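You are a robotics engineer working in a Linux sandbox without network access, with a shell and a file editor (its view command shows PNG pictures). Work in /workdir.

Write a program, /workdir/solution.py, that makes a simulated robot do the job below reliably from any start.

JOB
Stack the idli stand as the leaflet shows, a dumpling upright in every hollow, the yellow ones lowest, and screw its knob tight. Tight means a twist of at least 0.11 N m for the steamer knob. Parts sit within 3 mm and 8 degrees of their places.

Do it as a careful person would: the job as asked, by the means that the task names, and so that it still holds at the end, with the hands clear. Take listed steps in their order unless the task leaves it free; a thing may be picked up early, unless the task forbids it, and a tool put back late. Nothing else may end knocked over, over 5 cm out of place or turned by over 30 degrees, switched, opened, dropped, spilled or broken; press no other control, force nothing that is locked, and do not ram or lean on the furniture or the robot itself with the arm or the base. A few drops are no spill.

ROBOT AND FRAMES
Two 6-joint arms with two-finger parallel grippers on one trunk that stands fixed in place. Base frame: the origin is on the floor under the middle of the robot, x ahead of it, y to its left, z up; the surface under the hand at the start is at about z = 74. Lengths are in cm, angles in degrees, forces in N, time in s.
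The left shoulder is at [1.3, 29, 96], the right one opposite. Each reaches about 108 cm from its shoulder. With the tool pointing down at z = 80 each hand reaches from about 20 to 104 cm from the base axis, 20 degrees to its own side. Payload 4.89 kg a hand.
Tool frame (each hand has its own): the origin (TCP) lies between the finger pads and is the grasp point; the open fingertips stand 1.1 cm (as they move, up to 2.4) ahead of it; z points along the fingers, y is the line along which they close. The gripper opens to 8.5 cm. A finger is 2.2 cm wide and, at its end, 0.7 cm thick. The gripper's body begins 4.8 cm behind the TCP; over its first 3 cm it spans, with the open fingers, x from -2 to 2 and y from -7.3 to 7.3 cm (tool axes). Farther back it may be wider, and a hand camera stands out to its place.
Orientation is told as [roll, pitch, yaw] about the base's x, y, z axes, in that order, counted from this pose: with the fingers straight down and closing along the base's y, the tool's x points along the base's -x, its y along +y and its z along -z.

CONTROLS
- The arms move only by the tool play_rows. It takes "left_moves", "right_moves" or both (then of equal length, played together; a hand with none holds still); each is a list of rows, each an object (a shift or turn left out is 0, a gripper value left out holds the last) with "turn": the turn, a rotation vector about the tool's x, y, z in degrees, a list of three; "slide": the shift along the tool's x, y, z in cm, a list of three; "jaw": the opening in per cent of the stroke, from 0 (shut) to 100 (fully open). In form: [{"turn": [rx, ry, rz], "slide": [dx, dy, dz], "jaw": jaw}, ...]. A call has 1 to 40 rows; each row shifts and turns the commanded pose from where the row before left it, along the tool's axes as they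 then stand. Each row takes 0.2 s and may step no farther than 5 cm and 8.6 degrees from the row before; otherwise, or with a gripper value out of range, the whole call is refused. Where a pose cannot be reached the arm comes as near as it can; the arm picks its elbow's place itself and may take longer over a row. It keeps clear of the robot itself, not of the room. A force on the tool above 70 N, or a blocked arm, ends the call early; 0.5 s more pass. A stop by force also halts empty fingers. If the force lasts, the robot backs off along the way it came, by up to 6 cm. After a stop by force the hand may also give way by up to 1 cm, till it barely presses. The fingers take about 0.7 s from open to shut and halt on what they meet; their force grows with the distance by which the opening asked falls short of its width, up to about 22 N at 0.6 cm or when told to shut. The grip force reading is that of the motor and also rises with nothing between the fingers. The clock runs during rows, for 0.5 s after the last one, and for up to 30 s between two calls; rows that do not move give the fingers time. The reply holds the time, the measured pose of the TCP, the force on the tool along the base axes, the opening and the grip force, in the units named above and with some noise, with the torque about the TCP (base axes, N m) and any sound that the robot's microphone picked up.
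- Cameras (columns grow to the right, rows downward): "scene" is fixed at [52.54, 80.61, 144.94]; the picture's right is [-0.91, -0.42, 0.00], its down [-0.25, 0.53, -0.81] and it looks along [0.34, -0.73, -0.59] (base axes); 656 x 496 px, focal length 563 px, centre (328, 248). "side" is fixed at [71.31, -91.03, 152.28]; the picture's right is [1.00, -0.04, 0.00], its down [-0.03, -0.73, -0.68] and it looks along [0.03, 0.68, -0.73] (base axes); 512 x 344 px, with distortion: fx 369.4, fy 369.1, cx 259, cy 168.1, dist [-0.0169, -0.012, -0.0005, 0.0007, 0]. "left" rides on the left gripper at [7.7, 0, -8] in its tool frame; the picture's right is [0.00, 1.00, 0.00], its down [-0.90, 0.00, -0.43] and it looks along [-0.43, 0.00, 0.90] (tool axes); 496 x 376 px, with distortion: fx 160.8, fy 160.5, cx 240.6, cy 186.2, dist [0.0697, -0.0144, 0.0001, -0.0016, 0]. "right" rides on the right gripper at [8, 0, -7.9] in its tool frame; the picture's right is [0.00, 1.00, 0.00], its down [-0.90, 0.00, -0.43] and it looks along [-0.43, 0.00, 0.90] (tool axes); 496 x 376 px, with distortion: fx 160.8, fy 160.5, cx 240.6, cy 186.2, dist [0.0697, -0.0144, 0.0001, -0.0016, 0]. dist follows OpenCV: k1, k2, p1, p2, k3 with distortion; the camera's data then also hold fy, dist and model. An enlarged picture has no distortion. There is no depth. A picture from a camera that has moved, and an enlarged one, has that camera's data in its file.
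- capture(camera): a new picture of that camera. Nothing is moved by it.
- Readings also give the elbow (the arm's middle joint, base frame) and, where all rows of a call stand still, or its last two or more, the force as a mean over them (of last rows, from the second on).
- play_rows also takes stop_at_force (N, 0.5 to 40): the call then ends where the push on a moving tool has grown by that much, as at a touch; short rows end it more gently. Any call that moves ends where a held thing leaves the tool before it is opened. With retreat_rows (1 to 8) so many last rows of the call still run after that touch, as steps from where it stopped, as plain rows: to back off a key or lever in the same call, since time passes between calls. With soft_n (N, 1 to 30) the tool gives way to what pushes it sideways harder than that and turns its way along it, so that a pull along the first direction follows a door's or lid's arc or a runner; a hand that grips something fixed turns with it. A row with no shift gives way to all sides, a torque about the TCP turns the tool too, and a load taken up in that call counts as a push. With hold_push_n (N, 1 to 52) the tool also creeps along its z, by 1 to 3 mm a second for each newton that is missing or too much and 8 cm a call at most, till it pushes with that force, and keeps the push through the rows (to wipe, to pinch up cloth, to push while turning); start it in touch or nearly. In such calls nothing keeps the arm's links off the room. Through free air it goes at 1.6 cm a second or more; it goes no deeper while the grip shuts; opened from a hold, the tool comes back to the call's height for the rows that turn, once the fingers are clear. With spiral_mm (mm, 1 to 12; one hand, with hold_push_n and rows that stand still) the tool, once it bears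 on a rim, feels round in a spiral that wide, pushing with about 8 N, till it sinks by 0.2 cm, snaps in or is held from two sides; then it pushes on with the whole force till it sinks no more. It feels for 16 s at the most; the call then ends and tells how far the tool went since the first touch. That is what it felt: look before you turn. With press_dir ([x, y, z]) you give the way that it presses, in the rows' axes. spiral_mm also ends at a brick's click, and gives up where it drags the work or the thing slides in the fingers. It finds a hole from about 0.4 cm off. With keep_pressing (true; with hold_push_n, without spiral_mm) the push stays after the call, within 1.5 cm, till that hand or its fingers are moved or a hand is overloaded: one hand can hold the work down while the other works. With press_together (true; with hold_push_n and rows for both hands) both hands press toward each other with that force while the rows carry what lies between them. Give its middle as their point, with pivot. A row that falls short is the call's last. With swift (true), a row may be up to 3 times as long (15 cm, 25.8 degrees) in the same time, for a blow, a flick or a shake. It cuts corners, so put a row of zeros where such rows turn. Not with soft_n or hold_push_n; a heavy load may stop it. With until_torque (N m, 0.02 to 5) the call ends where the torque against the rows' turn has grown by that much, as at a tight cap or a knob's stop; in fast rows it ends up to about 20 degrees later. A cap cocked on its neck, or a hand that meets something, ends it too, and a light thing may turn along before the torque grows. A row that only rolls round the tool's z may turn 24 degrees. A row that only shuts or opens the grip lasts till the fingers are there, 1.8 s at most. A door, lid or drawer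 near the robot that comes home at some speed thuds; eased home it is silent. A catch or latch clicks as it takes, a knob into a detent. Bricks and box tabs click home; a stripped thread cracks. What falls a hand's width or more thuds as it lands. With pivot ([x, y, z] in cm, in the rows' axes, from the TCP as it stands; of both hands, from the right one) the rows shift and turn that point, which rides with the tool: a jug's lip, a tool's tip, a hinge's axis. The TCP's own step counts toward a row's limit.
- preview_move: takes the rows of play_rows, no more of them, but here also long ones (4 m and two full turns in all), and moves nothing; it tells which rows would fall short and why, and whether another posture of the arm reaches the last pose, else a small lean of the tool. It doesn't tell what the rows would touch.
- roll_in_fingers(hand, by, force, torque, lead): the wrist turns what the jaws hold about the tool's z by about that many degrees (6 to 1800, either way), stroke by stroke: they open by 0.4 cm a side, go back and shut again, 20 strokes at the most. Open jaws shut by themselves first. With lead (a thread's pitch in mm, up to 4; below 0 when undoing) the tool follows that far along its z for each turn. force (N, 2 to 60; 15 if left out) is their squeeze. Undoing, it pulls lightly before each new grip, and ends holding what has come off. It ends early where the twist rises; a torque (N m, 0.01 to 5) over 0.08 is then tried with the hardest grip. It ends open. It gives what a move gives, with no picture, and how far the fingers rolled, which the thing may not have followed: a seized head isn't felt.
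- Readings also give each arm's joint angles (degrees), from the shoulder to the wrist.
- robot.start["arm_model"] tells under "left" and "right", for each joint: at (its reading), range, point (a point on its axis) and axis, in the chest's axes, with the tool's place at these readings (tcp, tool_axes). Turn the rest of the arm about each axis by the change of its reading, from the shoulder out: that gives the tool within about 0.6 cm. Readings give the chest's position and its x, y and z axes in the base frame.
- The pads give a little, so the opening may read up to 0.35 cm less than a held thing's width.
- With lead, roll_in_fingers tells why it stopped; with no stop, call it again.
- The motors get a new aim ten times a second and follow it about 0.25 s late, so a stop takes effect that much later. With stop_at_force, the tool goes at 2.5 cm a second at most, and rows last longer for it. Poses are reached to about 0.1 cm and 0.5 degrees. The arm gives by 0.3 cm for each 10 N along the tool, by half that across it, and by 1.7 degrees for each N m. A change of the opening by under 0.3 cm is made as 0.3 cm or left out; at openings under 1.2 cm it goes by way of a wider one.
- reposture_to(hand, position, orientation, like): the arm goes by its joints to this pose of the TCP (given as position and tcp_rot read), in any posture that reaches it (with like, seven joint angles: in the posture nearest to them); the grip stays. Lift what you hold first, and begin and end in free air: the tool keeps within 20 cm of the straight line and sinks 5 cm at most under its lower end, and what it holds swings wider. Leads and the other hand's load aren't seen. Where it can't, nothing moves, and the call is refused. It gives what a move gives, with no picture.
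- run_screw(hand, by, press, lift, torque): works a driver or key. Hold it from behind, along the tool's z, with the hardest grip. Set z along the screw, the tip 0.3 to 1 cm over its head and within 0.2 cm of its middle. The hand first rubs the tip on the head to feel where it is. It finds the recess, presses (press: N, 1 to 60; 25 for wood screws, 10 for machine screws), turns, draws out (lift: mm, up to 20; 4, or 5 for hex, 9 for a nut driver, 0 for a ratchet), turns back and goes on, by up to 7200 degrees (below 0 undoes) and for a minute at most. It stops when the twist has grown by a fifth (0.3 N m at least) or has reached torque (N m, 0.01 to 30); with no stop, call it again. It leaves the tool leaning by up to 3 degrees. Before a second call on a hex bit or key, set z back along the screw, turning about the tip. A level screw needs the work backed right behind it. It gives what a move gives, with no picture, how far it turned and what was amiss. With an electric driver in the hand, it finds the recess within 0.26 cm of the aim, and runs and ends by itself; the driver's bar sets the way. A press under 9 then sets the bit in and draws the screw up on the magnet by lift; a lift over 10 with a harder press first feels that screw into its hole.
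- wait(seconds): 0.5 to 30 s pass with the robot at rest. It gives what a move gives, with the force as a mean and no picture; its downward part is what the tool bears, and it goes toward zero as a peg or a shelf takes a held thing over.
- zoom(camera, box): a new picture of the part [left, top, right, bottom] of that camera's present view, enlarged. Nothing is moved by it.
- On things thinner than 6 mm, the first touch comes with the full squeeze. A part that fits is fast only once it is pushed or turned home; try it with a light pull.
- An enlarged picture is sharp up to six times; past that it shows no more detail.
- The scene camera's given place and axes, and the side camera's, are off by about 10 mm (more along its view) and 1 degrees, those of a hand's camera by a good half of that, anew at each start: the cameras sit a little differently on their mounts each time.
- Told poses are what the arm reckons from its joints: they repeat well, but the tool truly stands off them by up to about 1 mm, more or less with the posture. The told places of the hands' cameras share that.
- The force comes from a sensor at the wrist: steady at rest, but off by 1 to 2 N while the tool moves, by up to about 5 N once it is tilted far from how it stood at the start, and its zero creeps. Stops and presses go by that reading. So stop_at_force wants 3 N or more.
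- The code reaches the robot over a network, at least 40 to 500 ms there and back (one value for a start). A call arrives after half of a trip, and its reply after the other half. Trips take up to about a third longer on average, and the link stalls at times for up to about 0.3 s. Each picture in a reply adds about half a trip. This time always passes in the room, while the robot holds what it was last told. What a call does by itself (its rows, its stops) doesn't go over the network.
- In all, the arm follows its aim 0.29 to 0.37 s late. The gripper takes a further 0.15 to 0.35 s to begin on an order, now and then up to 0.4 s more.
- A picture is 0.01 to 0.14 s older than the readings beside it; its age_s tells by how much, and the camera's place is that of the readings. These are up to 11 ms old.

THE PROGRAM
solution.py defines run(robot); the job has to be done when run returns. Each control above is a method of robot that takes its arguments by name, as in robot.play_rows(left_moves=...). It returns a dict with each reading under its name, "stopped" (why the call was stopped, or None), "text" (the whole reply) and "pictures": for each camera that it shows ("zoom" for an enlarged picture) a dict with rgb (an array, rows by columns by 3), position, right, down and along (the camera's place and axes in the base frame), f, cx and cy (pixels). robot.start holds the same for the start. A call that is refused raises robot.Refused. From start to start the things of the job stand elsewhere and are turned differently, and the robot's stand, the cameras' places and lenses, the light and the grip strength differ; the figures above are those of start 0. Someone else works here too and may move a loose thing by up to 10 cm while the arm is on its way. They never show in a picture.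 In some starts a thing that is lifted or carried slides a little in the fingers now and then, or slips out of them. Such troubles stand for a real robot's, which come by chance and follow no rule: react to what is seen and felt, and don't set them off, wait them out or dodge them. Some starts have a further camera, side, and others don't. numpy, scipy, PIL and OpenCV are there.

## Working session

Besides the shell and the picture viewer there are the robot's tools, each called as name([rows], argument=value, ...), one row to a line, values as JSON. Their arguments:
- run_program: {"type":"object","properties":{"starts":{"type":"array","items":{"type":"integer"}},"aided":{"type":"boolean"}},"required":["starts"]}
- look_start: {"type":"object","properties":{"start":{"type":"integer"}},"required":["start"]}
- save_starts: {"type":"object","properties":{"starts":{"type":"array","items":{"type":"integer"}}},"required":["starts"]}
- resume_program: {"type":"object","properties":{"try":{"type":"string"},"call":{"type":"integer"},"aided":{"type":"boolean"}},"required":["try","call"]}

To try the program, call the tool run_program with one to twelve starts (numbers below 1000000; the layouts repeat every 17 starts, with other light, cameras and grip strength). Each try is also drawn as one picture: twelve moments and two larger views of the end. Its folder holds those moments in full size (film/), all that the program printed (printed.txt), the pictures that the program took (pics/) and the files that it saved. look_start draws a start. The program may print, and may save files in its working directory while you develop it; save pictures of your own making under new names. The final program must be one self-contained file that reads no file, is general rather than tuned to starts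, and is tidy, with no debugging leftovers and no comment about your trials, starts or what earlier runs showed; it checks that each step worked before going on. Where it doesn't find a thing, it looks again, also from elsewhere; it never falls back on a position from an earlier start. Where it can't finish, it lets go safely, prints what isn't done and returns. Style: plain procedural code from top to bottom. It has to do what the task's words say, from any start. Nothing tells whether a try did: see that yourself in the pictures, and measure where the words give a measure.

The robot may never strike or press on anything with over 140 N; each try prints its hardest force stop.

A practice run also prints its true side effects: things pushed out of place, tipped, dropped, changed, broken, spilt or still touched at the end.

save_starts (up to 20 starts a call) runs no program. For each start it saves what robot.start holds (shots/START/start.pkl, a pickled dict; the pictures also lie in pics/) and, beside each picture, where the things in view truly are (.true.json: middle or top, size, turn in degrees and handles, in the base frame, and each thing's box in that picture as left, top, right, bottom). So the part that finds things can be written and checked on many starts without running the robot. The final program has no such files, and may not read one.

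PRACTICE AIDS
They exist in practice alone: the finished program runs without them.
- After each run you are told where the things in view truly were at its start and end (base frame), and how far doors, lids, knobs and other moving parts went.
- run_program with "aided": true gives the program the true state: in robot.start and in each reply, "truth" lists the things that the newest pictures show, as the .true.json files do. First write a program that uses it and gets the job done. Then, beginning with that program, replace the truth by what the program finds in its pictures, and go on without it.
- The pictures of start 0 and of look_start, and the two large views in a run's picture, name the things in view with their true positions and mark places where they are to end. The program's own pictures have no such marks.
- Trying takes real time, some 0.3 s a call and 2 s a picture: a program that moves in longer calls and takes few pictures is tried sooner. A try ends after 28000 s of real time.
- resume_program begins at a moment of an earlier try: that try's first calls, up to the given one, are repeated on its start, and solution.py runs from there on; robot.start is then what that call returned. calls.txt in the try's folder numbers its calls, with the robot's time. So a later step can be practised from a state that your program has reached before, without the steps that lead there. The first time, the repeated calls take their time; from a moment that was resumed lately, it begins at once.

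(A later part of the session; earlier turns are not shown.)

run_program(starts=[144,160,161,162,163,164,165,166,167,168])

```text
start 144: the program ran to its end; ended at 2631 s after 1323 calls; force stops 0; side effects: none; picture: runs/051_start144/film.png
truly, at the start (base frame, cm): steamer foot middle [81.9, -1.8, 81.9], turned -87.0 degrees; short spacer middle [59.1, 9.9, 75.0], turned -84.0 degrees; steamer plate middle [72.0, 17.0, 75.2], turned -90.0 degrees; round dumpling middle [70.0, -26.0, 76.5], turned 34.0 degrees; round dumpling middle [66.4, -0.1, 75.5], turned 129.0 degrees; round dumpling middle [80.1, -30.6, 76.5], turned -167.0 degrees; round dumpling middle [71.3, -15.1, 75.5], turned 39.0 degrees; long spacer middle [85.8, -12.1, 76.2], turned -86.0 degrees; steamer plate middle [81.7, 42.9, 75.2], turned -43.0 degrees; pointed dumpling middle [65.2, -43.2, 76.8], turned 128.0 degrees; pointed dumpling middle [96.2, -30.7, 75.8], turned -85.0 degrees; pointed dumpling middle [91.4, -24.7, 75.8], turned -167.0 degrees; pointed dumpling middle [63.5, -15.3, 75.8], turned -32.0 degrees; long spacer middle [95.1, -2.9, 76.2], turned -179.0 degrees; steamer plate middle [92.0, 24.0, 75.2], turned -50.0 degrees; pointed dumpling middle [92.8, -14.9, 75.8], turned 157.0 degrees
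truly, at the end (base frame, cm): steamer foot middle [81.8, -1.8, 81.9], turned -87.0 degrees; short spacer middle [81.8, -1.8, 87.9], turned -16.0 degrees; steamer plate middle [81.8, -1.9, 77.2], turned -89.0 degrees; round dumpling middle [78.0, 1.8, 77.8], turned 74.0 degrees; round dumpling middle [85.5, 1.9, 77.8], turned 110.0 degrees; round dumpling middle [85.5, -5.4, 77.8], turned 23.0 degrees; round dumpling middle [78.0, -5.6, 77.8], turned 51.0 degrees; long spacer middle [81.7, -1.8, 79.7], turned -93.0 degrees; steamer plate middle [81.7, -1.9, 86.6], turned 0.0 degrees; pointed dumpling middle [78.0, -5.6, 87.5], turned 129.0 degrees; pointed dumpling middle [85.4, -5.5, 82.8], turned 64.0 degrees; pointed dumpling middle [78.1, 1.9, 82.8], turned -149.0 degrees; pointed dumpling middle [77.9, -5.5, 82.8], turned -43.0 degrees; long spacer middle [81.7, -1.8, 84.4], turned -163.0 degrees; steamer plate middle [81.7, -1.8, 81.9], turned -90.0 degrees; pointed dumpling middle [85.4, 1.7, 82.8], turned 55.0 degrees
plate 3: the left hand was stopped in row 5 (left hand): the held thing left the tool; the commanded pose is now the measured one
knob: the right hand was stopped in row 10 (right hand): the held thing left the tool; the commanded pose is now the measured one
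knob: no knob could be picked up
knob: no knob could be picked up

start 160: the program ran to its end; ended at 1808 s after 884 calls; force stops 0; side effects: none; picture: runs/051_start160/film.png
truly, at the start (base frame, cm): steamer foot middle [73.5, -3.5, 81.9], turned 4.0 degrees; short spacer middle [61.3, -10.4, 75.0], turned 21.0 degrees; steamer plate middle [71.4, 16.4, 75.2], turned -91.0 degrees; round dumpling middle [60.7, -26.4, 75.6], turned 84.0 degrees; round dumpling middle [97.6, -10.8, 75.5], turned -31.0 degrees; round dumpling middle [90.3, -40.1, 75.5], turned 0.0 degrees; round dumpling middle [78.9, -54.9, 75.5], turned -140.0 degrees; long spacer middle [86.8, -2.9, 76.2], turned -67.0 degrees; steamer plate middle [78.3, 40.4, 75.2], turned -38.0 degrees; pointed dumpling middle [87.9, -10.2, 75.8], turned 35.0 degrees; pointed dumpling middle [79.0, -26.5, 76.8], turned 36.0 degrees; pointed dumpling middle [85.7, -46.6, 75.8], turned -34.0 degrees; pointed dumpling middle [70.7, -35.0, 76.8], turned -174.0 degrees; long spacer middle [62.4, -2.6, 76.2], turned -129.0 degrees; steamer plate middle [92.0, 24.0, 75.2], turned -50.0 degrees; pointed dumpling middle [94.8, -34.2, 75.8], turned 150.0 degrees
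truly, at the end (base frame, cm): steamer foot middle [73.4, -3.5, 81.9], turned 4.0 degrees; short spacer middle [73.4, -3.6, 76.2], turned -19.0 degrees; steamer plate middle [73.4, -3.6, 77.2], turned -92.0 degrees; round dumpling middle [69.5, -7.2, 77.8], turned 69.0 degrees; round dumpling middle [77.2, -0.1, 77.8], turned -172.0 degrees; round dumpling middle [69.8, 0.1, 77.8], turned -151.0 degrees; round dumpling middle [76.9, -7.4, 77.8], turned -111.0 degrees; long spacer middle [73.4, -3.6, 79.7], turned -52.0 degrees; steamer plate middle [73.4, -3.5, 86.6], turned -2.0 degrees; pointed dumpling middle [69.9, 0.1, 82.8], turned -125.0 degrees; pointed dumpling middle [69.6, -7.1, 82.8], turned 19.0 degrees; pointed dumpling middle [69.6, -7.0, 87.5], turned -53.0 degrees; pointed dumpling middle [77.2, 0.1, 82.8], turned -85.0 degrees; long spacer middle [73.4, -3.5, 84.4], turned 172.0 degrees; steamer plate middle [73.4, -3.5, 81.9], turned -92.0 degrees; pointed dumpling middle [69.9, 0.5, 87.5], turned 179.0 degrees
spacer 2: the right hand was stopped in row 5 (right hand): the held thing left the tool; the commanded pose is now the measured one

start 161: the program ran to its end; ended at 1777 s after 916 calls; force stops 0; side effects: none; picture: runs/051_start161/film.png
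truly, at the start (base frame, cm): steamer foot middle [81.9, -1.8, 81.9], turned -87.0 degrees; short spacer middle [59.1, 9.9, 75.0], turned -84.0 degrees; steamer plate middle [72.0, 17.0, 75.2], turned -90.0 degrees; round dumpling middle [70.0, -26.0, 76.5], turned 34.0 degrees; round dumpling middle [66.4, -0.1, 75.5], turned 129.0 degrees; round dumpling middle [80.1, -30.6, 76.5], turned -167.0 degrees; round dumpling middle [71.3, -15.1, 75.5], turned 39.0 degrees; long spacer middle [85.8, -12.1, 76.2], turned -86.0 degrees; steamer plate middle [81.7, 42.9, 75.2], turned -43.0 degrees; pointed dumpling middle [65.2, -43.2, 76.8], turned 128.0 degrees; pointed dumpling middle [96.2, -30.7, 75.8], turned -85.0 degrees; pointed dumpling middle [91.4, -24.7, 75.8], turned -167.0 degrees; pointed dumpling middle [63.5, -15.3, 75.8], turned -32.0 degrees; long spacer middle [95.1, -2.9, 76.2], turned -179.0 degrees; steamer plate middle [92.0, 24.0, 75.2], turned -50.0 degrees; pointed dumpling middle [92.8, -14.9, 75.8], turned 157.0 degrees
truly, at the end (base frame, cm): steamer foot middle [81.7, -2.2, 81.9], turned -90.0 degrees; short spacer middle [81.7, -2.2, 87.9], turned -5.0 degrees; steamer plate middle [81.7, -2.2, 77.2], turned -94.0 degrees; round dumpling middle [78.2, 1.7, 77.8], turned 81.0 degrees; round dumpling middle [85.6, 1.3, 77.8], turned 105.0 degrees; round dumpling middle [85.1, -6.1, 77.8], turned 19.0 degrees; round dumpling middle [77.6, -5.8, 77.8], turned 46.0 degrees; long spacer middle [81.8, -2.2, 79.7], turned -41.0 degrees; steamer plate middle [81.7, -2.2, 86.6], turned -4.0 degrees; pointed dumpling middle [77.8, -5.7, 87.5], turned 112.0 degrees; pointed dumpling middle [85.4, -5.8, 82.8], turned -67.0 degrees; pointed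 dumpling middle [78.1, 1.4, 82.8], turned -150.0 degrees; pointed dumpling middle [78.1, -6.0, 82.8], turned -44.0 degrees; long spacer middle [81.7, -2.2, 84.4], turned -165.0 degrees; steamer plate middle [81.8, -2.2, 81.9], turned -91.0 degrees; pointed dumpling middle [85.3, 1.5, 82.8], turned -7.0 degrees
dumplings of plate 2: it is not as it should be

start 162: the program ran to its end; ended at 1614 s after 754 calls; force stops 0; side effects: none; picture: runs/051_start162/film.png
truly, at the start (base frame, cm): steamer foot middle [72.4, -12.2, 81.9], turned -83.0 degrees; short spacer middle [62.3, -2.5, 75.0], turned -16.0 degrees; steamer plate middle [72.0, 12.0, 75.2], turned -90.0 degrees; round dumpling middle [99.5, -26.6, 75.5], turned -15.0 degrees; round dumpling middle [81.1, -40.0, 76.5], turned 163.0 degrees; round dumpling middle [98.7, -2.6, 75.5], turned 64.0 degrees; round dumpling middle [89.9, -0.2, 75.5], turned 133.0 degrees; long spacer middle [60.3, -14.5, 76.2], turned -84.0 degrees; steamer plate middle [78.5, 38.1, 75.2], turned -67.0 degrees; pointed dumpling middle [85.0, -17.1, 75.8], turned -52.0 degrees; pointed dumpling middle [68.3, -55.6, 75.8], turned -49.0 degrees; pointed dumpling middle [61.9, -40.1, 76.8], turned -15.0 degrees; pointed dumpling middle [71.1, -46.3, 76.8], turned -35.0 degrees; long spacer middle [100.9, -13.8, 76.2], turned -106.0 degrees; steamer plate middle [92.0, 19.0, 75.2], turned -50.0 degrees; pointed dumpling middle [95.5, -32.7, 75.8], turned 6.0 degrees
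truly, at the end (base frame, cm): steamer foot middle [72.4, -12.3, 81.9], turned -84.0 degrees; short spacer middle [72.4, -12.3, 87.9], turned 5.0 degrees; steamer plate middle [72.4, -12.3, 77.2], turned -90.0 degrees; round dumpling middle [76.2, -15.9, 77.8], turned 143.0 degrees; round dumpling middle [68.8, -8.6, 77.8], turned -170.0 degrees; round dumpling middle [68.7, -15.9, 77.8], turned 63.0 degrees; round dumpling middle [76.0, -8.6, 77.8], turned -28.0 degrees; long spacer middle [72.4, -12.3, 79.7], turned -89.0 degrees; steamer plate middle [72.3, -12.3, 86.6], turned -92.0 degrees; pointed dumpling middle [76.1, -8.8, 82.8], turned -6.0 degrees; pointed dumpling middle [68.7, -8.5, 87.5], turned -9.0 degrees; pointed dumpling middle [75.8, -16.2, 82.8], turned -37.0 degrees; pointed dumpling middle [68.8, -8.6, 82.8], turned -22.0 degrees; long spacer middle [72.4, -12.3, 84.4], turned -98.0 degrees; steamer plate middle [72.4, -12.3, 81.9], turned -92.0 degrees; pointed dumpling middle [76.1, -8.7, 87.5], turned 25.0 degrees

start 163: the program ran to its end; ended at 1673 s after 819 calls; force stops 0; side effects: none; picture: runs/051_start163/film.png
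truly, at the start (base frame, cm): steamer foot middle [76.6, -7.0, 81.9], turned 100.0 degrees; short spacer middle [89.6, -6.3, 75.0], turned -145.0 degrees; steamer plate middle [72.0, 12.0, 75.2], turned -90.0 degrees; round dumpling middle [73.5, -48.8, 76.5], turned -137.0 degrees; round dumpling middle [91.9, -43.2, 75.5], turned 175.0 degrees; round dumpling middle [87.6, -35.8, 75.5], turned -86.0 degrees; round dumpling middle [62.2, -40.0, 76.5], turned 25.0 degrees; long spacer middle [64.8, -6.4, 76.2], turned 167.0 degrees; steamer plate middle [77.5, 37.2, 75.2], turned -46.0 degrees; pointed dumpling middle [87.0, -28.4, 75.8], turned -98.0 degrees; pointed dumpling middle [79.9, -55.5, 75.8], turned 90.0 degrees; pointed dumpling middle [101.0, -43.0, 75.8], turned 50.0 degrees; pointed dumpling middle [78.1, -18.2, 75.3], turned 9.0 degrees; long spacer middle [86.8, -45.5, 76.2], turned 140.0 degrees; steamer plate middle [92.5, 20.5, 75.2], turned -52.0 degrees; pointed dumpling middle [101.3, -13.3, 75.8], turned 165.0 degrees
truly, at the end (base frame, cm): steamer foot middle [76.7, -6.8, 81.9], turned 100.0 degrees; short spacer middle [76.7, -6.8, 87.9], turned -57.0 degrees; steamer plate middle [76.7, -6.8, 77.2], turned -91.0 degrees; round dumpling middle [80.3, -10.6, 77.8], turned 81.0 degrees; round dumpling middle [73.1, -3.1, 77.8], turned -155.0 degrees; round dumpling middle [80.5, -3.2, 77.8], turned -166.0 degrees; round dumpling middle [72.9, -10.5, 77.8], turned 72.0 degrees; long spacer middle [76.7, -6.7, 79.7], turned 175.0 degrees; steamer plate middle [76.7, -6.7, 86.6], turned -92.0 degrees; pointed dumpling middle [72.9, -10.4, 82.8], turned -78.0 degrees; pointed dumpling middle [73.2, -2.8, 87.5], turned 139.0 degrees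; pointed dumpling middle [72.8, -10.3, 87.5], turned 69.0 degrees; pointed dumpling middle [80.4, -3.3, 82.8], turned -40.0 degrees; long spacer middle [76.7, -6.8, 84.4], turned 172.0 degrees; steamer plate middle [76.6, -6.8, 81.9], turned -92.0 degrees; pointed dumpling middle [73.0, -3.0, 82.8], turned 15.0 degrees

start 164: the program ran to its end; ended at 1737 s after 859 calls; force stops 0; side effects: none; picture: runs/051_start164/film.png
truly, at the start (base frame, cm): steamer foot middle [94.5, -24.6, 81.9], turned -114.0 degrees; short spacer middle [59.5, -1.0, 75.0], turned -1.0 degrees; steamer plate middle [74.0, 9.3, 75.2], turned -10.0 degrees; round dumpling middle [80.6, -29.9, 76.5], turned 6.0 degrees; round dumpling middle [64.4, -31.8, 76.5], turned -31.0 degrees; round dumpling middle [94.0, -1.7, 75.5], turned 169.0 degrees; round dumpling middle [62.8, -50.1, 75.5], turned -143.0 degrees; long spacer middle [65.1, -5.7, 76.2], turned 120.0 degrees; steamer plate middle [72.1, 35.6, 75.2], turned -90.0 degrees; pointed dumpling middle [75.1, -31.2, 76.8], turned 106.0 degrees; pointed dumpling middle [79.1, -37.6, 76.8], turned 23.0 degrees; pointed dumpling middle [69.8, -15.2, 76.0], turned -156.0 degrees; pointed dumpling middle [75.5, -54.5, 75.8], turned 166.0 degrees; long spacer middle [63.4, -11.2, 76.2], turned -95.0 degrees; steamer plate middle [106.7, 31.0, 75.2], turned -26.0 degrees; pointed dumpling middle [91.4, -47.9, 75.8], turned -64.0 degrees
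truly, at the end (base frame, cm): steamer foot middle [84.5, -11.7, 81.9], turned -112.0 degrees; short spacer middle [84.5, -11.7, 76.2], turned 61.0 degrees; steamer plate middle [84.5, -11.7, 77.2], turned -41.0 degrees; round dumpling middle [84.8, -17.0, 77.8], turned -113.0 degrees; round dumpling middle [79.2, -12.1, 77.8], turned -109.0 degrees; round dumpling middle [84.2, -6.5, 77.8], turned 168.0 degrees; round dumpling middle [89.6, -11.4, 77.8], turned 53.0 degrees; long spacer middle [84.4, -11.6, 79.7], turned 32.0 degrees; steamer plate middle [84.5, -11.6, 86.6], turned -131.0 degrees; pointed dumpling middle [89.7, -11.4, 82.8], turned -61.0 degrees; pointed dumpling middle [84.3, -6.5, 87.5], turned 56.0 degrees; pointed dumpling middle [84.6, -16.7, 82.8], turned -172.0 degrees; pointed dumpling middle [89.6, -11.3, 87.5], turned 16.0 degrees; long spacer middle [84.5, -11.6, 84.4], turned 160.0 degrees; steamer plate middle [84.5, -11.6, 81.9], turned -42.0 degrees; pointed dumpling middle [79.5, -11.8, 87.5], turned -75.0 degrees
dumplings of plate 1: a thing is no longer where it was seen

start 165: the program ran to its end; ended at 1790 s after 1038 calls; force stops 0; side effects: none; picture: runs/051_start165/film.png
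truly, at the start (base frame, cm): steamer foot middle [85.1, -7.8, 81.9], turned -71.0 degrees; short spacer middle [58.4, 14.4, 75.0], turned 44.0 degrees; steamer plate middle [72.0, 12.0, 75.2], turned -90.0 degrees; round dumpling middle [89.8, -48.9, 75.5], turned -126.0 degrees; round dumpling middle [73.7, -23.0, 76.5], turned 51.0 degrees; round dumpling middle [91.7, -26.3, 75.5], turned 129.0 degrees; round dumpling middle [80.7, -40.2, 76.5], turned -134.0 degrees; long spacer middle [69.0, -16.7, 76.2], turned 11.0 degrees; steamer plate middle [78.7, 37.9, 75.2], turned -46.0 degrees; pointed dumpling middle [70.4, -3.4, 75.8], turned 87.0 degrees; pointed dumpling middle [64.1, -9.5, 75.8], turned 65.0 degrees; pointed dumpling middle [60.1, -33.0, 75.8], turned -165.0 degrees; pointed dumpling middle [93.3, -34.6, 75.8], turned -20.0 degrees; long spacer middle [65.5, -1.5, 76.2], turned 114.0 degrees; steamer plate middle [93.3, 20.7, 75.2], turned -53.0 degrees; pointed dumpling middle [66.7, -39.7, 76.8], turned -153.0 degrees
truly, at the end (base frame, cm): steamer foot middle [85.3, -7.9, 81.9], turned -69.0 degrees; short spacer middle [85.3, -7.9, 76.2], turned 32.0 degrees; steamer plate middle [85.3, -7.9, 77.2], turned -86.0 degrees; round dumpling middle [89.2, -11.3, 77.8], turned 65.0 degrees; round dumpling middle [88.8, -4.1, 77.8], turned 74.0 degrees; round dumpling middle [81.9, -11.8, 77.8], turned 159.0 degrees; round dumpling middle [81.5, -4.8, 77.8], turned -113.0 degrees; long spacer middle [85.3, -8.0, 79.7], turned -9.0 degrees; steamer plate middle [81.0, 7.4, 77.3], turned -79.0 degrees; pointed dumpling middle [88.6, -3.5, 81.7], turned 149.0 degrees; pointed dumpling middle [81.8, -11.1, 84.2], turned 52.0 degrees; pointed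 dumpling middle [60.1, -33.0, 75.8], turned -165.0 degrees; pointed dumpling middle [81.2, -4.3, 81.4], turned 13.0 degrees; long spacer middle [85.3, -7.8, 85.2], turned 91.0 degrees; steamer plate middle [85.3, -7.9, 82.3], turned -85.0 degrees; pointed dumpling middle [66.7, -39.7, 76.8], turned -153.0 degrees
plate 1: the left hand was stopped in row 9 (left hand): the held thing left the tool; the commanded pose is now the measured one
dumplings of plate 2: it is not as it should be
plate 3: the left hand was stopped in row 18 (left hand): the held thing left the tool; the commanded pose is now the measured one
plate 3: the left hand was stopped in row 7 (left hand): the held thing left the tool; the commanded pose is now the measured one
plate 3: the left hand was stopped in row 16 (left hand): the held thing left the tool; the commanded pose is now the measured one
plate 3: a plate cannot be gripped
plate 3: a plate cannot be gripped
plate 3: a plate cannot be gripped
plate 3: a plate cannot be gripped
plate 3: a plate cannot be gripped
plate 3: a plate cannot be gripped
plate 3: a plate cannot be gripped
plate 3: a plate cannot be gripped
plate 3: a plate cannot be gripped
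Not done: plate 3, dumplings of plate 3, spacer 4, knob, tightening

start 166: the program ran to its end; ended at 1807 s after 960 calls; force stops 0; side effects: none; picture: runs/051_start166/film.png
truly, at the start (base frame, cm): steamer foot middle [84.4, 4.5, 81.9], turned -90.0 degrees; short spacer middle [73.3, -0.2, 75.0], turned 162.0 degrees; steamer plate middle [72.6, 24.1, 75.2], turned -1.0 degrees; round dumpling middle [60.2, -27.3, 75.5], turned -163.0 degrees; round dumpling middle [60.3, -35.3, 75.5], turned 176.0 degrees; round dumpling middle [95.5, 3.2, 75.5], turned 167.0 degrees; round dumpling middle [69.9, 5.8, 75.5], turned 58.0 degrees; long spacer middle [95.5, -8.2, 76.2], turned -170.0 degrees; steamer plate middle [75.0, 47.3, 75.2], turned -6.0 degrees; pointed dumpling middle [72.5, -44.6, 75.8], turned -2.0 degrees; pointed dumpling middle [100.9, -28.5, 75.8], turned -167.0 degrees; pointed dumpling middle [77.2, -33.4, 76.8], turned 176.0 degrees; pointed dumpling middle [88.0, -14.2, 75.8], turned 2.0 degrees; long spacer middle [63.6, -1.8, 76.2], turned 82.0 degrees; steamer plate middle [107.5, 31.8, 75.2], turned 4.0 degrees; pointed dumpling middle [94.8, -40.1, 75.8], turned 166.0 degrees
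truly, at the end (base frame, cm): steamer foot middle [84.3, 4.4, 81.9], turned -91.0 degrees; short spacer middle [84.3, 4.4, 87.9], turned 111.0 degrees; steamer plate middle [84.3, 4.4, 77.2], turned -2.0 degrees; round dumpling middle [80.6, 0.8, 77.8], turned -155.0 degrees; round dumpling middle [88.2, 7.9, 77.8], turned 96.0 degrees; round dumpling middle [87.9, 0.5, 77.8], turned 78.0 degrees; round dumpling middle [81.0, 8.1, 77.8], turned 86.0 degrees; long spacer middle [84.3, 4.5, 79.7], turned -169.0 degrees; steamer plate middle [84.3, 4.4, 86.6], turned -6.0 degrees; pointed dumpling middle [88.4, 7.7, 87.5], turned -61.0 degrees; pointed dumpling middle [80.6, 1.2, 82.8], turned -140.0 degrees; pointed dumpling middle [81.0, 8.5, 87.5], turned 21.0 degrees; pointed dumpling middle [81.0, 8.3, 82.8], turned -1.0 degrees; long spacer middle [84.3, 4.4, 84.4], turned 152.0 degrees; steamer plate middle [84.4, 4.4, 81.9], turned -3.0 degrees; pointed dumpling middle [80.4, 1.0, 87.5], turned -147.0 degrees
spacer 1: the right hand was stopped in row 21 (right hand): the held thing left the tool; the commanded pose is now the measured one
dumplings of plate 2: the right hand does not hold its part

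start 167: the program ran to its end; ended at 1487 s after 824 calls; force stops 0; side effects: none; picture: runs/051_start167/film.png
truly, at the start (base frame, cm): steamer foot middle [82.0, -3.0, 81.9], turned -90.0 degrees; short spacer middle [77.0, -13.1, 75.0], turned 34.0 degrees; steamer plate middle [70.5, 15.6, 75.2], turned -81.0 degrees; round dumpling middle [73.7, -51.7, 75.5], turned 129.0 degrees; round dumpling middle [67.6, 0.9, 75.5], turned -121.0 degrees; round dumpling middle [97.1, -12.0, 75.5], turned 84.0 degrees; round dumpling middle [65.2, -18.1, 76.5], turned -35.0 degrees; long spacer middle [70.4, -5.9, 76.2], turned 140.0 degrees; steamer plate middle [76.0, 40.4, 75.2], turned -68.0 degrees; pointed dumpling middle [72.8, -32.9, 76.8], turned 5.0 degrees; pointed dumpling middle [96.2, -1.0, 75.8], turned 145.0 degrees; pointed dumpling middle [60.2, -26.9, 75.8], turned 97.0 degrees; pointed dumpling middle [89.7, -26.9, 75.8], turned -47.0 degrees; long spacer middle [84.8, 8.3, 76.2], turned 72.0 degrees; steamer plate middle [92.2, 25.7, 75.2], turned -49.0 degrees; pointed dumpling middle [89.2, -14.0, 75.8], turned 26.0 degrees
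truly, at the end (base frame, cm): steamer foot middle [81.9, -3.0, 81.9], turned -90.0 degrees; short spacer middle [81.9, -3.0, 76.2], turned 23.0 degrees; steamer plate middle [81.9, -3.1, 77.2], turned -79.0 degrees; round dumpling middle [86.1, -6.0, 77.8], turned -21.0 degrees; round dumpling middle [84.9, 1.2, 77.8], turned 141.0 degrees; round dumpling middle [79.0, -7.4, 77.8], turned 123.0 degrees; round dumpling middle [77.5, -0.1, 77.8], turned 135.0 degrees; long spacer middle [81.9, -3.0, 79.7], turned 137.0 degrees; steamer plate middle [82.0, -3.0, 86.6], turned -76.0 degrees; pointed dumpling middle [84.7, 1.4, 87.5], turned -83.0 degrees; pointed dumpling middle [77.6, -0.3, 87.5], turned 109.0 degrees; pointed dumpling middle [79.4, -7.5, 87.5], turned 38.0 degrees; pointed dumpling middle [79.1, -7.3, 82.8], turned 12.0 degrees; long spacer middle [82.0, -3.0, 84.4], turned 67.0 degrees; steamer plate middle [81.9, -3.0, 81.9], turned -79.0 degrees; pointed dumpling middle [84.8, 1.3, 82.8], turned -134.0 degrees
dumplings of plate 3: it is not as it should be

start 168: the program ran to its end; ended at 1475 s after 787 calls; force stops 0; side effects: none; picture: runs/051_start168/film.png
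truly, at the start (base frame, cm): steamer foot middle [83.2, -9.3, 81.9], turned -83.0 degrees; short spacer middle [72.5, -4.5, 75.0], turned 157.0 degrees; steamer plate middle [72.0, 12.0, 75.2], turned -90.0 degrees; round dumpling middle [94.2, -13.5, 75.5], turned 11.0 degrees; round dumpling middle [95.8, -6.3, 75.5], turned 65.0 degrees; round dumpling middle [65.8, -4.5, 75.5], turned -126.0 degrees; round dumpling middle [71.8, -32.0, 76.5], turned -9.0 degrees; long spacer middle [59.4, 15.2, 76.2], turned -44.0 degrees; steamer plate middle [79.9, 37.7, 75.2], turned -59.0 degrees; pointed dumpling middle [90.6, -34.3, 75.8], turned 176.0 degrees; pointed dumpling middle [95.3, -40.5, 75.8], turned -11.0 degrees; pointed dumpling middle [78.6, -30.3, 76.8], turned -109.0 degrees; pointed dumpling middle [85.8, -57.8, 75.8], turned -26.0 degrees; long spacer middle [64.2, -10.0, 76.2], turned -87.0 degrees; steamer plate middle [92.6, 14.4, 75.2], turned -53.0 degrees; pointed dumpling middle [104.8, -53.5, 75.8], turned 149.0 degrees
truly, at the end (base frame, cm): steamer foot middle [83.2, -9.3, 81.9], turned -83.0 degrees; short spacer middle [83.1, -9.3, 87.9], turned 152.0 degrees; steamer plate middle [83.1, -9.3, 77.2], turned -91.0 degrees; round dumpling middle [86.8, -5.7, 77.8], turned -151.0 degrees; round dumpling middle [86.7, -13.1, 77.8], turned -178.0 degrees; round dumpling middle [79.3, -12.9, 77.8], turned -89.0 degrees; round dumpling middle [79.4, -5.5, 77.8], turned 9.0 degrees; long spacer middle [83.1, -9.4, 84.4], turned 67.0 degrees; steamer plate middle [83.1, -9.4, 86.6], turned -92.0 degrees; pointed dumpling middle [79.5, -12.9, 82.8], turned -146.0 degrees; pointed dumpling middle [79.6, -5.5, 87.5], turned 18.0 degrees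; pointed dumpling middle [87.0, -5.9, 82.8], turned 70.0 degrees; pointed dumpling middle [79.2, -12.9, 87.5], turned 62.0 degrees; long spacer middle [83.1, -9.4, 79.7], turned 176.0 degrees; steamer plate middle [83.2, -9.4, 81.9], turned -92.0 degrees; pointed dumpling middle [86.9, -5.9, 87.5], turned 169.0 degrees
```

```bash
cd /workdir; awk '/CHECKPOINT spacer_3/{p=1} p' runs/051_start165/log.txt | grep -v stock | head -60 | cut -c1-230; echo; echo ---144; awk '/CHECKPOINT spacer_4/{p=1} p' runs/051_start144/log.txt | grep -v " stock\| carry" | cut -c1-200 | head -90
```

```text
275 c620 t1067 CHECKPOINT spacer_3
276 c625 t1075 plate [78.82 38.02 75.41] 44.19 2.89
277 c627 t1078 before grip [0.05 0.   0.08]
278 c632 t1085 in hand 0.75 [-14.62 -13.96   0.68] 0.48 28.7
279 c632 t1085 over 3
280 c634 t1089 stand [-0.02 -0.    0.  ] 0.97
281 c635 t1089 tip [-0.  0.  0.] 0.63
282 c635 t1089 carry [ 7  7  7  7  7  7  7  7  7  7  7  7  7 12 13 14 15 19 20 21 21 21 18]
283 c636 t1089 REPLY play_rows stopped in row 18 (left hand): the held thing left the tool; the comma [] [(8.52, 0.1, [0.0, -0.5, -1.3]), (0.0, 25.0, [-0.5, -0.1, -0.1])]
284 c636 t1094 FAILED plate 3 the left hand was stopped in row 18 (left hand): the held thing left the tool; the commanded pose is now the measured one 
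285 c639 t1096 lost 
287 c665 t1137 plate on False
288 c670 t1147 plate [80.73 13.4  75.41] 22.03 2.89
289 c672 t1151 before grip [0.07 0.   0.04]
290 c677 t1157 in hand 0.66 [-12.37 -12.2    0.66] 0.53 29.4
291 c677 t1157 over 3
292 c679 t1162 stand [-0.02  0.02  0.  ] 0.97
293 c680 t1162 tip [-0.02 -0.02  0.  ] 0.59
294 c680 t1162 carry [ 7  7 11 12 12 14 14 19 19 20 20 21 21 18]
295 c681 t1162 REPLY play_rows stopped in row 7 (left hand): the held thing left the tool; the comman [] [(8.52, 0.0, [0.0, 0.2, 0.0]), (0.0, 23.8, [-0.4, -0.7, -1.0])]
296 c681 t1164 FAILED plate 3 the left hand was stopped in row 7 (left hand): the held thing left the tool; the commanded pose is now the measured one 
297 c684 t1166 lost 
299 c710 t1208 plate on False
300 c715 t1217 plate [79.77 12.06 75.41] 21.24 2.89
301 c717 t1221 before grip [0.06 0.   0.04]
302 c722 t1228 in hand 0.67 [-14.67 -14.21   0.42] 0.48 28.3
303 c722 t1228 over 3
304 c724 t1232 stand [-0.01 -0.01  0.  ] 0.97
305 c725 t1232 tip [-0.02  0.    0.  ] 0.64
306 c725 t1232 carry [ 7  7 11 11 13 13 15 19 19 20 20 21 21 18]
307 c726 t1232 REPLY play_rows stopped in row 16 (left hand): the held thing left the tool; the comma [] [(8.52, 0.1, [-0.2, 0.4, -0.1]), (0.0, 24.9, [-0.4, -0.3, -0.2])]
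308 c726 t1236 FAILED plate 3 the left hand was stopped in row 16 (left hand): the held thing left the tool; the commanded pose is now the measured one 
309 c729 t1238 lost 
311 c755 t1279 plate on False
312 c763 t1298 FAILED plate 3 a plate cannot be gripped 
314 c789 t1340 plate on False
315 c797 t1359 FAILED plate 3 a plate cannot be gripped 
317 c823 t1402 plate on False
318 c831 t1421 FAILED plate 3 a plate cannot be gripped 
320 c857 t1463 plate on False
321 c865 t1482 FAILED plate 3 a plate cannot be gripped 
323 c891 t1523 plate on False
324 c899 t1542 FAILED plate 3 a plate cannot be gripped 
326 c925 t1583 plate on False
327 c933 t1602 FAILED plate 3 a plate cannot be gripped 
329 c959 t1643 plate on False
330 c967 t1662 FAILED plate 3 a plate cannot be gripped 
332 c993 t1704 plate on False
333 c1001 t1724 FAILED plate 3 a plate cannot be gripped 
335 c1027 t1765 plate on False
336 c1035 t1784 FAILED plate 3 a plate cannot be gripped 

---144
356 c772 t1387 CHECKPOINT spacer_4
357 c778 t1401 rests [104.66 -13.19  75.67] [(0.76, 'knob', 0, 1.8), (0.57, 'knob', 180, 1.7), (0.56, 'knob', 180, 0.7)]
359 c780 t1412 sight knob [-0.02  0.04  0.  ] 0.68
360 c784 t1418 squeeze 0 2.88 25.5
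362 c786 t1420 REPLY play_rows stopped in row 10 (right hand): the held thing left the tool; the comm [] [(0.0, 20.6, [0.2, 0.8, 0.6]), (3.0, 0.0, [0.5, -0.2, 0.6])]
363 c786 t1423 FAILED knob the right hand was stopped in row 10 (right hand): the held thing left the tool; the commanded pose is now the measured one 
364 c789 t1426 lost 
366 c816 t1476 top plate 0.65 [0.04 0.02 0.03] 0.15 0.16
367 c817 t1476 knob height [-0.11  0.21  0.51] 0.30
368 c823 t1487 rests [ 89.41 -14.58  75.67] [(0.69, 'knob', 67, 1.5), (0.61, 'knob', 67, 1.5), (0.59, 'short', 90, 2.0)]
370 c825 t1495 sight knob [-0.11 -0.02  0.  ] 0.69
371 c829 t1502 squeeze 0 2.88 25.8
373 c835 t1515 put down 50.00 42.10 [66.   -6.   73.97]
374 c841 t1526 rests [65.2  -3.57 75.67] [(0.7, 'knob', 90, 1.4), (0.56, 'knob', 90, 1.4), (0.5, 'knob', 67, 1.5)]
376 c843 t1535 sight knob [0.   0.05 0.  ] 0.68
377 c847 t1541 squeeze 0 2.80 26.0
379 c853 t1552 put down 50.00 45.10 [66.   -6.   73.97]
380 c859 t1564 rests [67.23 -5.03 75.67] [(0.67, 'knob', 90, 1.4), (0.62, 'knob', 67, 1.5), (0.61, 'knob', 90, 1.4)]
382 c861 t1574 sight knob [-0.06 -0.03  0.  ] 0.66
383 c865 t1580 squeeze 0 2.85 25.3
385 c871 t1591 put down 50.00 55.00 [66.   -6.   73.97]
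386 c877 t1603 rests [66.99 -5.15 75.67] [(0.61, 'knob', 90, 1.4), (0.58, 'knob', 90, 1.4), (0.56, 'knob', 67, 1.5)]
388 c879 t1608 sight knob [0.04 0.13 0.  ] 0.55
389 c883 t1615 squeeze 0 2.88 25.5
391 c889 t1626 put down -45.00 50.00 [66.   -6.   73.97]
392 c895 t1637 rests [67.48 -5.92 75.67] [(0.64, 'knob', 90, 1.4), (0.59, 'knob', 90, 1.4), (0.57, 'knob', 67, 1.5)]
394 c897 t1642 sight knob [0.02 0.06 0.  ] 0.62
395 c901 t1649 squeeze 0 2.85 25.7
397 c907 t1660 put down -45.00 50.30 [66.   -6.   73.97]
398 c913 t1670 rests [66.8  -5.25 75.67] [(0.62, 'knob', 90, 1.4), (0.55, 'knob', 67, 1.5), (0.54, 'knob', 90, 1.4)]
400 c915 t1676 sight knob [0.05 0.09 0.  ] 0.64
401 c919 t1683 squeeze 0 2.88 25.5
403 c925 t1694 put down -45.00 50.00 [66.   -6.   73.97]
404 c931 t1705 rests [65.68 -4.3  75.67] [(0.66, 'knob', 90, 1.4), (0.56, 'knob', 67, 1.5), (0.55, 'knob', 67, 1.5)]
406 c933 t1711 sight knob [0.11 0.08 0.  ] 0.76
407 c937 t1717 squeeze 0 2.88 26.0
409 c943 t1729 put down -45.00 40.00 [66.   -6.   73.97]
410 c949 t1740 rests [67.26 -4.42 75.67] [(0.65, 'knob', 90, 1.4), (0.62, 'knob', 67, 1.5), (0.55, 'knob', 90, 1.4)]
412 c951 t1746 sight knob [0.08 0.03 0.  ] 0.68
413 c955 t1753 squeeze 0 2.88 25.7
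415 c961 t1764 put down -45.00 49.70 [66.   -6.   73.97]
416 c967 t1774 rests [67.14 -5.79 75.67] [(0.67, 'knob', 90, 1.4), (0.52, 'knob', 67, 1.5), (0.5, 'knob', 90, 1.4)]
418 c969 t1780 sight knob [0.05 0.02 0.  ] 0.65
419 c973 t1786 squeeze 0 2.80 25.8
421 c979 t1797 put down -45.00 50.00 [66.   -6.   73.97]
422 c985 t1808 rests [66.69 -5.06 75.67] [(0.65, 'knob', 90, 1.4), (0.57, 'knob', 90, 1.4), (0.56, 'knob', 67, 1.5)]
424 c987 t1813 sight knob [0.1  0.05 0.  ] 0.69
425 c991 t1821 squeeze 0 2.85 25.6
427 c997 t1832 put down -45.00 44.70 [66.   -6.   73.97]
428 c997 t1832 FAILED knob no knob could be picked up 
430 c1024 t1878 top plate 0.62 [-0.06 -0.03 -0.02] 0.17 0.04
431 c1025 t1878 knob height [-0.13  0.25  0.52] 0.28
432 c1031 t1886 rests [67.34 -4.97 75.67] [(0.66, 'knob', 90, 1.4), (0.55, 'knob', 67, 1.5), (0.54, 'knob', 90, 1.4)]
434 c1033 t1892 sight knob [0.08 0.03 0.  ] 0.71
435 c1037 t1898 squeeze 0 2.88 25.3
437 c1043 t1909 put down -45.00 55.40 [66.   -6.   73.97]
438 c1049 t1920 rests [66.01 -4.77 75.67] [(0.64, 'knob', 90, 1.4), (0.59, 'knob', 90, 1.4), (0.58, 'knob', 67, 1.5)]
440 c1051 t1926 sight knob [0.1 0.1 0. ] 0.70
441 c1055 t1932 squeeze 0 2.85 25.8
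443 c1061 t1944 put down -45.00 45.00 [66.   -6.   73.97]
444 c1067 t1955 rests [66.17 -4.12 75.67] [(0.67, 'knob', 90, 1.4), (0.61, 'knob', 67, 1.5), (0.51, 'knob', 0, 1.8)]
446 c1069 t1960 sight knob [0.07 0.04 0.  ] 0.77
447 c1073 t1967 squeeze 0 2.88 25.7
449 c1079 t1978 put down -45.00 44.90 [66.   -6.   73.97]
450 c1085 t1989 rests [66.41 -4.6  75.67] [(0.67, 'knob', 90, 1.4), (0.57, 'knob', 67, 1.5), (0.52, 'knob', 180, 0.7)]
452 c1087 t1999 sight knob [-0.02 -0.1   0.  ] 0.73
453 c1091 t2005 squeeze 0 2.80 26.0
455 c1097 t2016 put down 50.00 44.80 [66.   -6.   73.97]
456 c1103 t2028 rests [65.7  -3.98 75.67] [(0.68, 'knob', 90, 1.4), (0.61, 'knob', 67, 1.5), (0.56, 'knob', 90, 1.4)]
458 c1105 t2037 sight knob [0.01 0.06 0.  ] 0.74
459 c1109 t2044 squeeze 0 2.85 25.9
461 c1115 t2055 put down 50.00 40.10 [66.   -6.   73.97]
462 c1121 t2067 rests [65.61 -4.93 75.67] [(0.62, 'knob', 67, 1.5), (0.61, 'knob', 67, 1.5), (0.53, 'knob', 90, 1.4)]
464 c1123 t2076 sight knob [-0.06 -0.    0.  ] 0.65
465 c1127 t2082 squeeze 0 2.85 25.7
467 c1133 t2093 put down 50.00 31.90 [66.   -6.   73.97]
468 c1139 t2105 rests [66.68 -3.56 75.67] [(0.67, 'knob', 90, 1.4), (0.65, 'knob', 90, 1.4), (0.62, 'knob', 67, 1.5)]
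470 c1141 t2114 sight knob [0.03 0.03 0.  ] 0.62
471 c1145 t2120 squeeze 0 2.85 26.1
473 c1151 t2131 put down 50.00 60.10 [66.   -6.   73.97]
474 c1157 t2142 rests [66.42 -5.29 75.67] [(0.71, 'knob', 90, 1.4), (0.57, 'knob', 67, 1.5), (0.56, 'knob', 90, 1.4)]
476 c1159 t2151 sight knob [0.   0.02 0.  ] 0.65
477 c1163 t2157 squeeze 0 2.88 25.9
479 c1169 t2168 put down 50.00 50.00 [66.   -6.   73.97]
480 c1175 t2180 rests [66.33 -4.67 75.67] [(0.69, 'knob', 90, 1.4), (0.56, 'knob', 90, 1.4), (0.54, 'knob', 67, 1.5)]
482 c1177 t2189 sight knob [-0.02  0.02  0.  ] 0.67
483 c1181 t2196 squeeze 0 2.88 26.1
485 c1187 t2207 put down 50.00 55.10 [66.   -6.   73.97]
486 c1193 t2218 rests [65.48 -4.28 75.67] [(0.64, 'knob', 90, 1.4), (0.59, 'knob', 90, 1.4), (0.57, 'knob', 67, 1.5)]
488 c1195 t2226 sight knob [0.04 0.07 0.  ] 0.62
```

View /workdir/runs/051_start165/film.png

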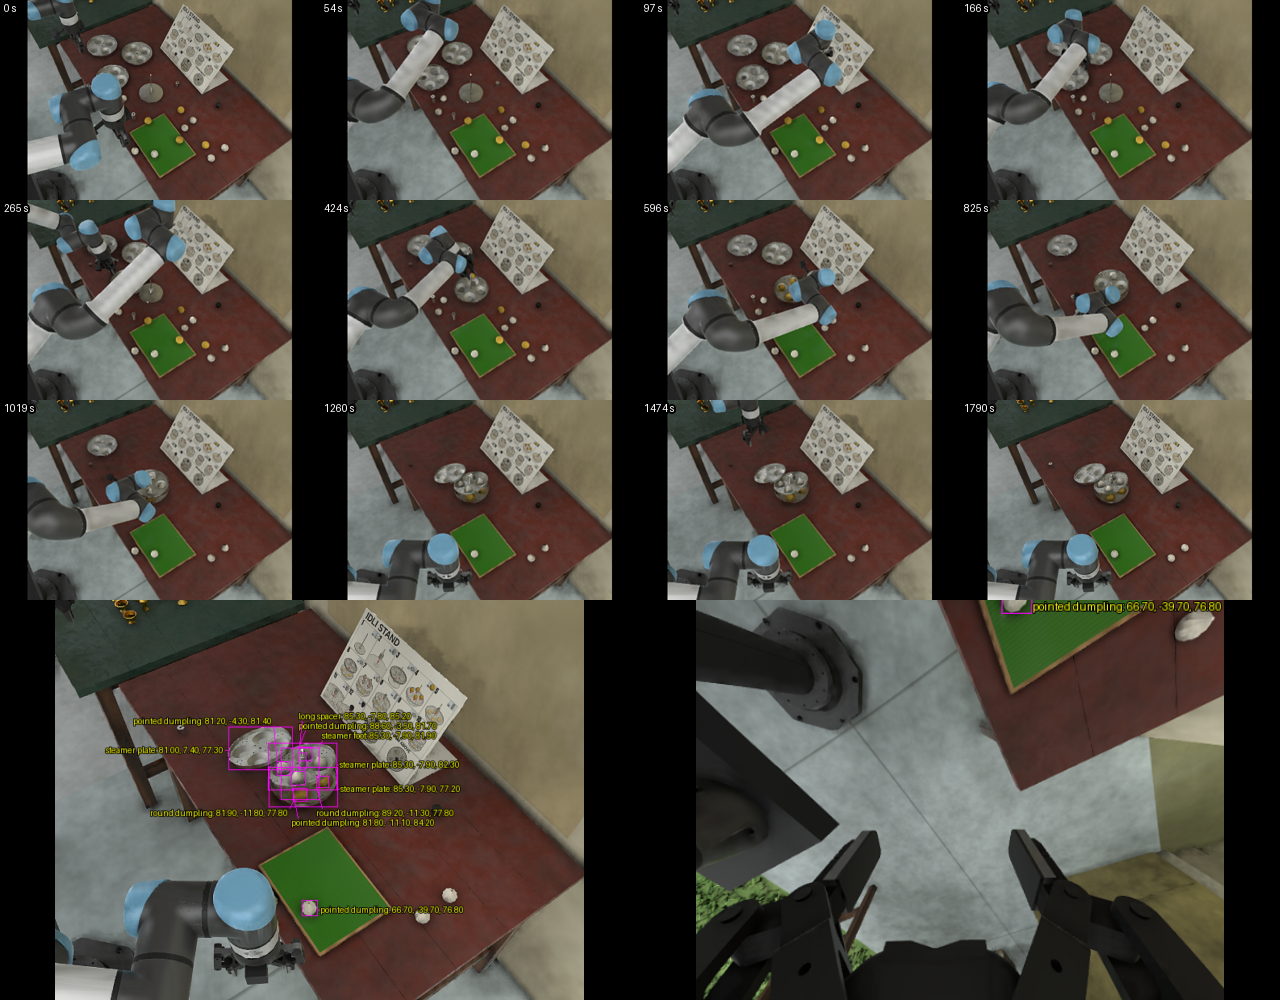

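```bash
cd /workdir; cat > /tmp/a.py <<'EOF'
import glob,re,numpy as np
rows=[]
for d in sorted(glob.glob('/workdir/runs/04[4-9]_*')+glob.glob('/workdir/runs/05[01]_*')):
    L=open(d+'/log.txt').read().split('\n'); cur=None; out=[]
    for l in L:
        if ' before grip ' in l and 'None' not in l: cur={'h':[],'end':None}; out.append(cur)
        elif cur is not None and cur['end'] is None:
            m=re.search(r'in hand (\S+) \[(.*?)\] (\S+) (\S+)',l)
            if m: cur['h'].append((np.linalg.norm(np.array(m[2].split(),float)[:2]),float(m[3]),float(m[4])))
            if 'plate down' in l: cur['end']='ok'
            if 'FAILED' in l: cur['end']='DROP'+(re.search(r'row (\d+)',l) or [0,'?'])[1]
    other=sum('left the tool' in l and 'FAILED' in l and ' plate ' not in l.split('FAILED')[1][:8] for l in L)
    print(d.split('/')[-1][:3],d[-3:],'other',other,' | '.join('%s %s'%(c['end'],'%.0f/%.2f/%.0f+%.0f'%(*c['h'][0],sum(h[0] for h in c['h'][1:2])) if c['h'] else '') for c in out))
EOF
python3 /tmp/a.py
```

```text
Traceback (most recent call last):
  File "/tmp/a.py", line 9, in <module>
    if m: cur['h'].append((np.linalg.norm(np.array(m[2].split(),float)[:2]),float(m[3]),float(m[4])))
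                                                                            ~~~~~^^^^^^
ValueError: could not convert string to float: '[-1.56'
```

```bash
cd /workdir; sed -i 's/(\\S+) (\\S+)'"'"',l)/([\\d.]+) ([\\d.]+)'"'"',l)/' /tmp/a.py; python3 /tmp/a.py
```

```text
Traceback (most recent call last):
  File "/tmp/a.py", line 9, in <module>
    if m: cur['h'].append((np.linalg.norm(np.array(m[2].split(),float)[:2]),float(m[3]),float(m[4])))
                                          ~~~~~~~~^^^^^^^^^^^^^^^^^^^^
ValueError: could not convert string to float: '0.48]'
```

```bash
cd /workdir; sed -i 's/np.array(m\[2\].split(),float)\[:2\]/np.array(re.findall(r"-?\\d+\\.\\d*",m[2]),float)[:2]/' /tmp/a.py; python3 /tmp/a.py
```

```text
044 104 other 1 ok 0/0.70/21+0 | ok 0/0.70/21+0 | ok 0/0.67/20+0
044 107 other 0 ok 0/0.64/24+0 | ok 0/0.67/24+0 | ok 0/0.67/24+0
044 109 other 0 ok 0/0.47/39+0 | ok 1/0.47/38+0 | ok 1/0.47/38+0
044 110 other 0 ok 0/0.68/24+0 | ok 0/0.88/24+0 | DROP19 0/0.65/23+0 | ok 0/0.71/23+0
044 111 other 0 ok 0/0.60/30+0 | ok 0/0.48/28+0 | ok 0/0.63/30+0
044 113 other 0 ok 0/0.87/27+0 | ok 0/0.51/25+0 | ok 0/0.51/25+0
045 114 other 1 ok 21/0.47/40+0 | ok 20/0.47/40+0 | ok 21/0.47/40+0
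045 115 other 0 ok 21/0.47/42+0
045 116 other 0 ok 21/0.48/38+1 | ok 21/0.48/38+0 | ok 21/0.48/38+1
045 117 other 0 ok 15/0.55/35+1
045 118 other 0 ok 18/0.52/25+1 | ok 18/0.52/27+1 | ok 19/0.52/26+1
045 121 other 0 ok 6/0.65/23+2 | ok 15/0.57/22+0 | ok 12/0.61/22+0
045 126 other 0 ok 20/0.48/29+0 | ok 20/0.48/30+0 | ok 20/0.48/30+0
046 119 other 0 ok 21/0.49/39+1 | ok 20/0.49/39+1 | ok 21/0.49/40+1
046 120 other 0 ok 20/0.48/37+0 | ok 15/0.55/37+0 | ok 20/0.48/36+0
046 122 other 1 ok 21/0.48/38+0 | ok 20/0.48/38+0 | ok 21/0.48/38+0
046 125 other 0 ok 19/0.48/36+0 | ok 21/0.48/36+4 | ok 20/0.48/36+1
046 129 other 0 ok 10/0.65/26+1 | ok 16/0.51/24+0 | ok 11/0.65/26+1
046 132 other 0 ok 21/0.48/40+1 | ok 21/0.48/40+1 | ok 21/0.48/41+0
046 133 other 0 ok 21/0.48/40+1 | ok 21/0.48/40+0 | ok 20/0.48/40+0
046 134 other 0 ok 21/0.47/40+0 | ok 18/0.53/41+0 | ok 21/0.47/40+0
047 133 other 0 
048 133 other 0 
049 140 other 0 ok 20/0.48/34+0 | ok 20/0.48/34+0 | ok 20/0.48/34+0
049 141 other 1 ok 1/0.85/36+0 | ok 19/0.48/34+0 | ok 17/0.51/35+1
049 144 other 0 
049 145 other 0 ok 10/0.64/22+0 | ok 8/0.64/22+1 | ok 9/0.64/22+1
049 147 other 0 ok 20/0.47/40+0 | ok 20/0.47/39+0 | ok 21/0.47/40+0
049 148 other 0 ok 4/0.71/22+1 | ok 0/0.84/22+0 | ok 7/0.67/21+0
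049 149 other 1 ok 19/0.48/38+0 | ok 21/0.48/38+0 | ok 19/0.48/38+0
049 150 other 0 ok 11/0.64/23+0 | ok 16/0.52/22+0 | ok 16/0.52/23+1
050 144 other 0 ok 14/0.53/24+0 | DROP5 
050 151 other 0 ok 21/0.48/36+0 | ok 21/0.48/36+0 | ok 21/0.48/36+0
050 152 other 0 ok 22/0.48/38+0 | ok 20/0.48/39+4 | ok 21/0.48/38+0
050 153 other 0 ok 14/0.57/24+1 | ok 17/0.51/24+0 | ok 17/0.51/24+0
050 154 other 0 ok 3/0.77/20+1 | ok 8/0.66/21+0 | ok 1/0.84/21+1
050 155 other 0 ok 21/0.47/36+1 | ok 20/0.47/36+0 | ok 21/0.47/36+0
050 156 other 1 ok 21/0.48/29+1 | ok 20/0.48/28+1 | DROP20 17/0.52/29+0 | ok 20/0.48/29+1
050 157 other 1 ok 20/0.48/31+0 | ok 20/0.48/31+0 | ok 20/0.48/32+0
050 158 other 0 ok 2/0.88/32+0 | ok 19/0.48/29+0 | ok 18/0.48/30+0
050 159 other 0 ok 5/0.68/21+1 | ok 5/0.72/20+0 | ok 5/0.72/21+2
051 144 other 1 ok 4/0.75/26+1 | ok 9/0.65/26+0 | DROP5  | ok 5/0.95/26+1
051 160 other 1 ok 21/0.48/39+0 | ok 20/0.48/38+0 | ok 21/0.48/38+1
051 161 other 0 ok 13/0.55/31+1 | ok 9/0.64/32+0 | ok 15/0.55/30+0
051 162 other 0 ok 13/0.60/36+1 | ok 20/0.47/35+0 | ok 16/0.53/35+1
051 163 other 0 ok 17/0.52/23+0 | ok 14/0.56/24+0 | ok 14/0.56/24+0
051 164 other 0 ok 21/0.49/42+0 | ok 20/0.49/41+0 | ok 21/0.49/42+0
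051 165 other 0 DROP9 20/0.48/29+0 | ok 20/0.48/29+1 | ok 21/0.48/29+1 | DROP18 20/0.48/29+0 | DROP7 17/0.53/29+0 | DROP16 20/0.48/28+0
051 166 other 1 ok 21/0.48/36+1 | ok 0/0.84/37+21 | ok 20/0.48/35+0
051 167 other 0 ok 19/0.48/27+0 | ok 16/0.53/27+1 | ok 16/0.53/27+1
051 168 other 0 ok 18/0.53/27+1 | ok 17/0.53/28+0 | ok 18/0.53/27+0
```

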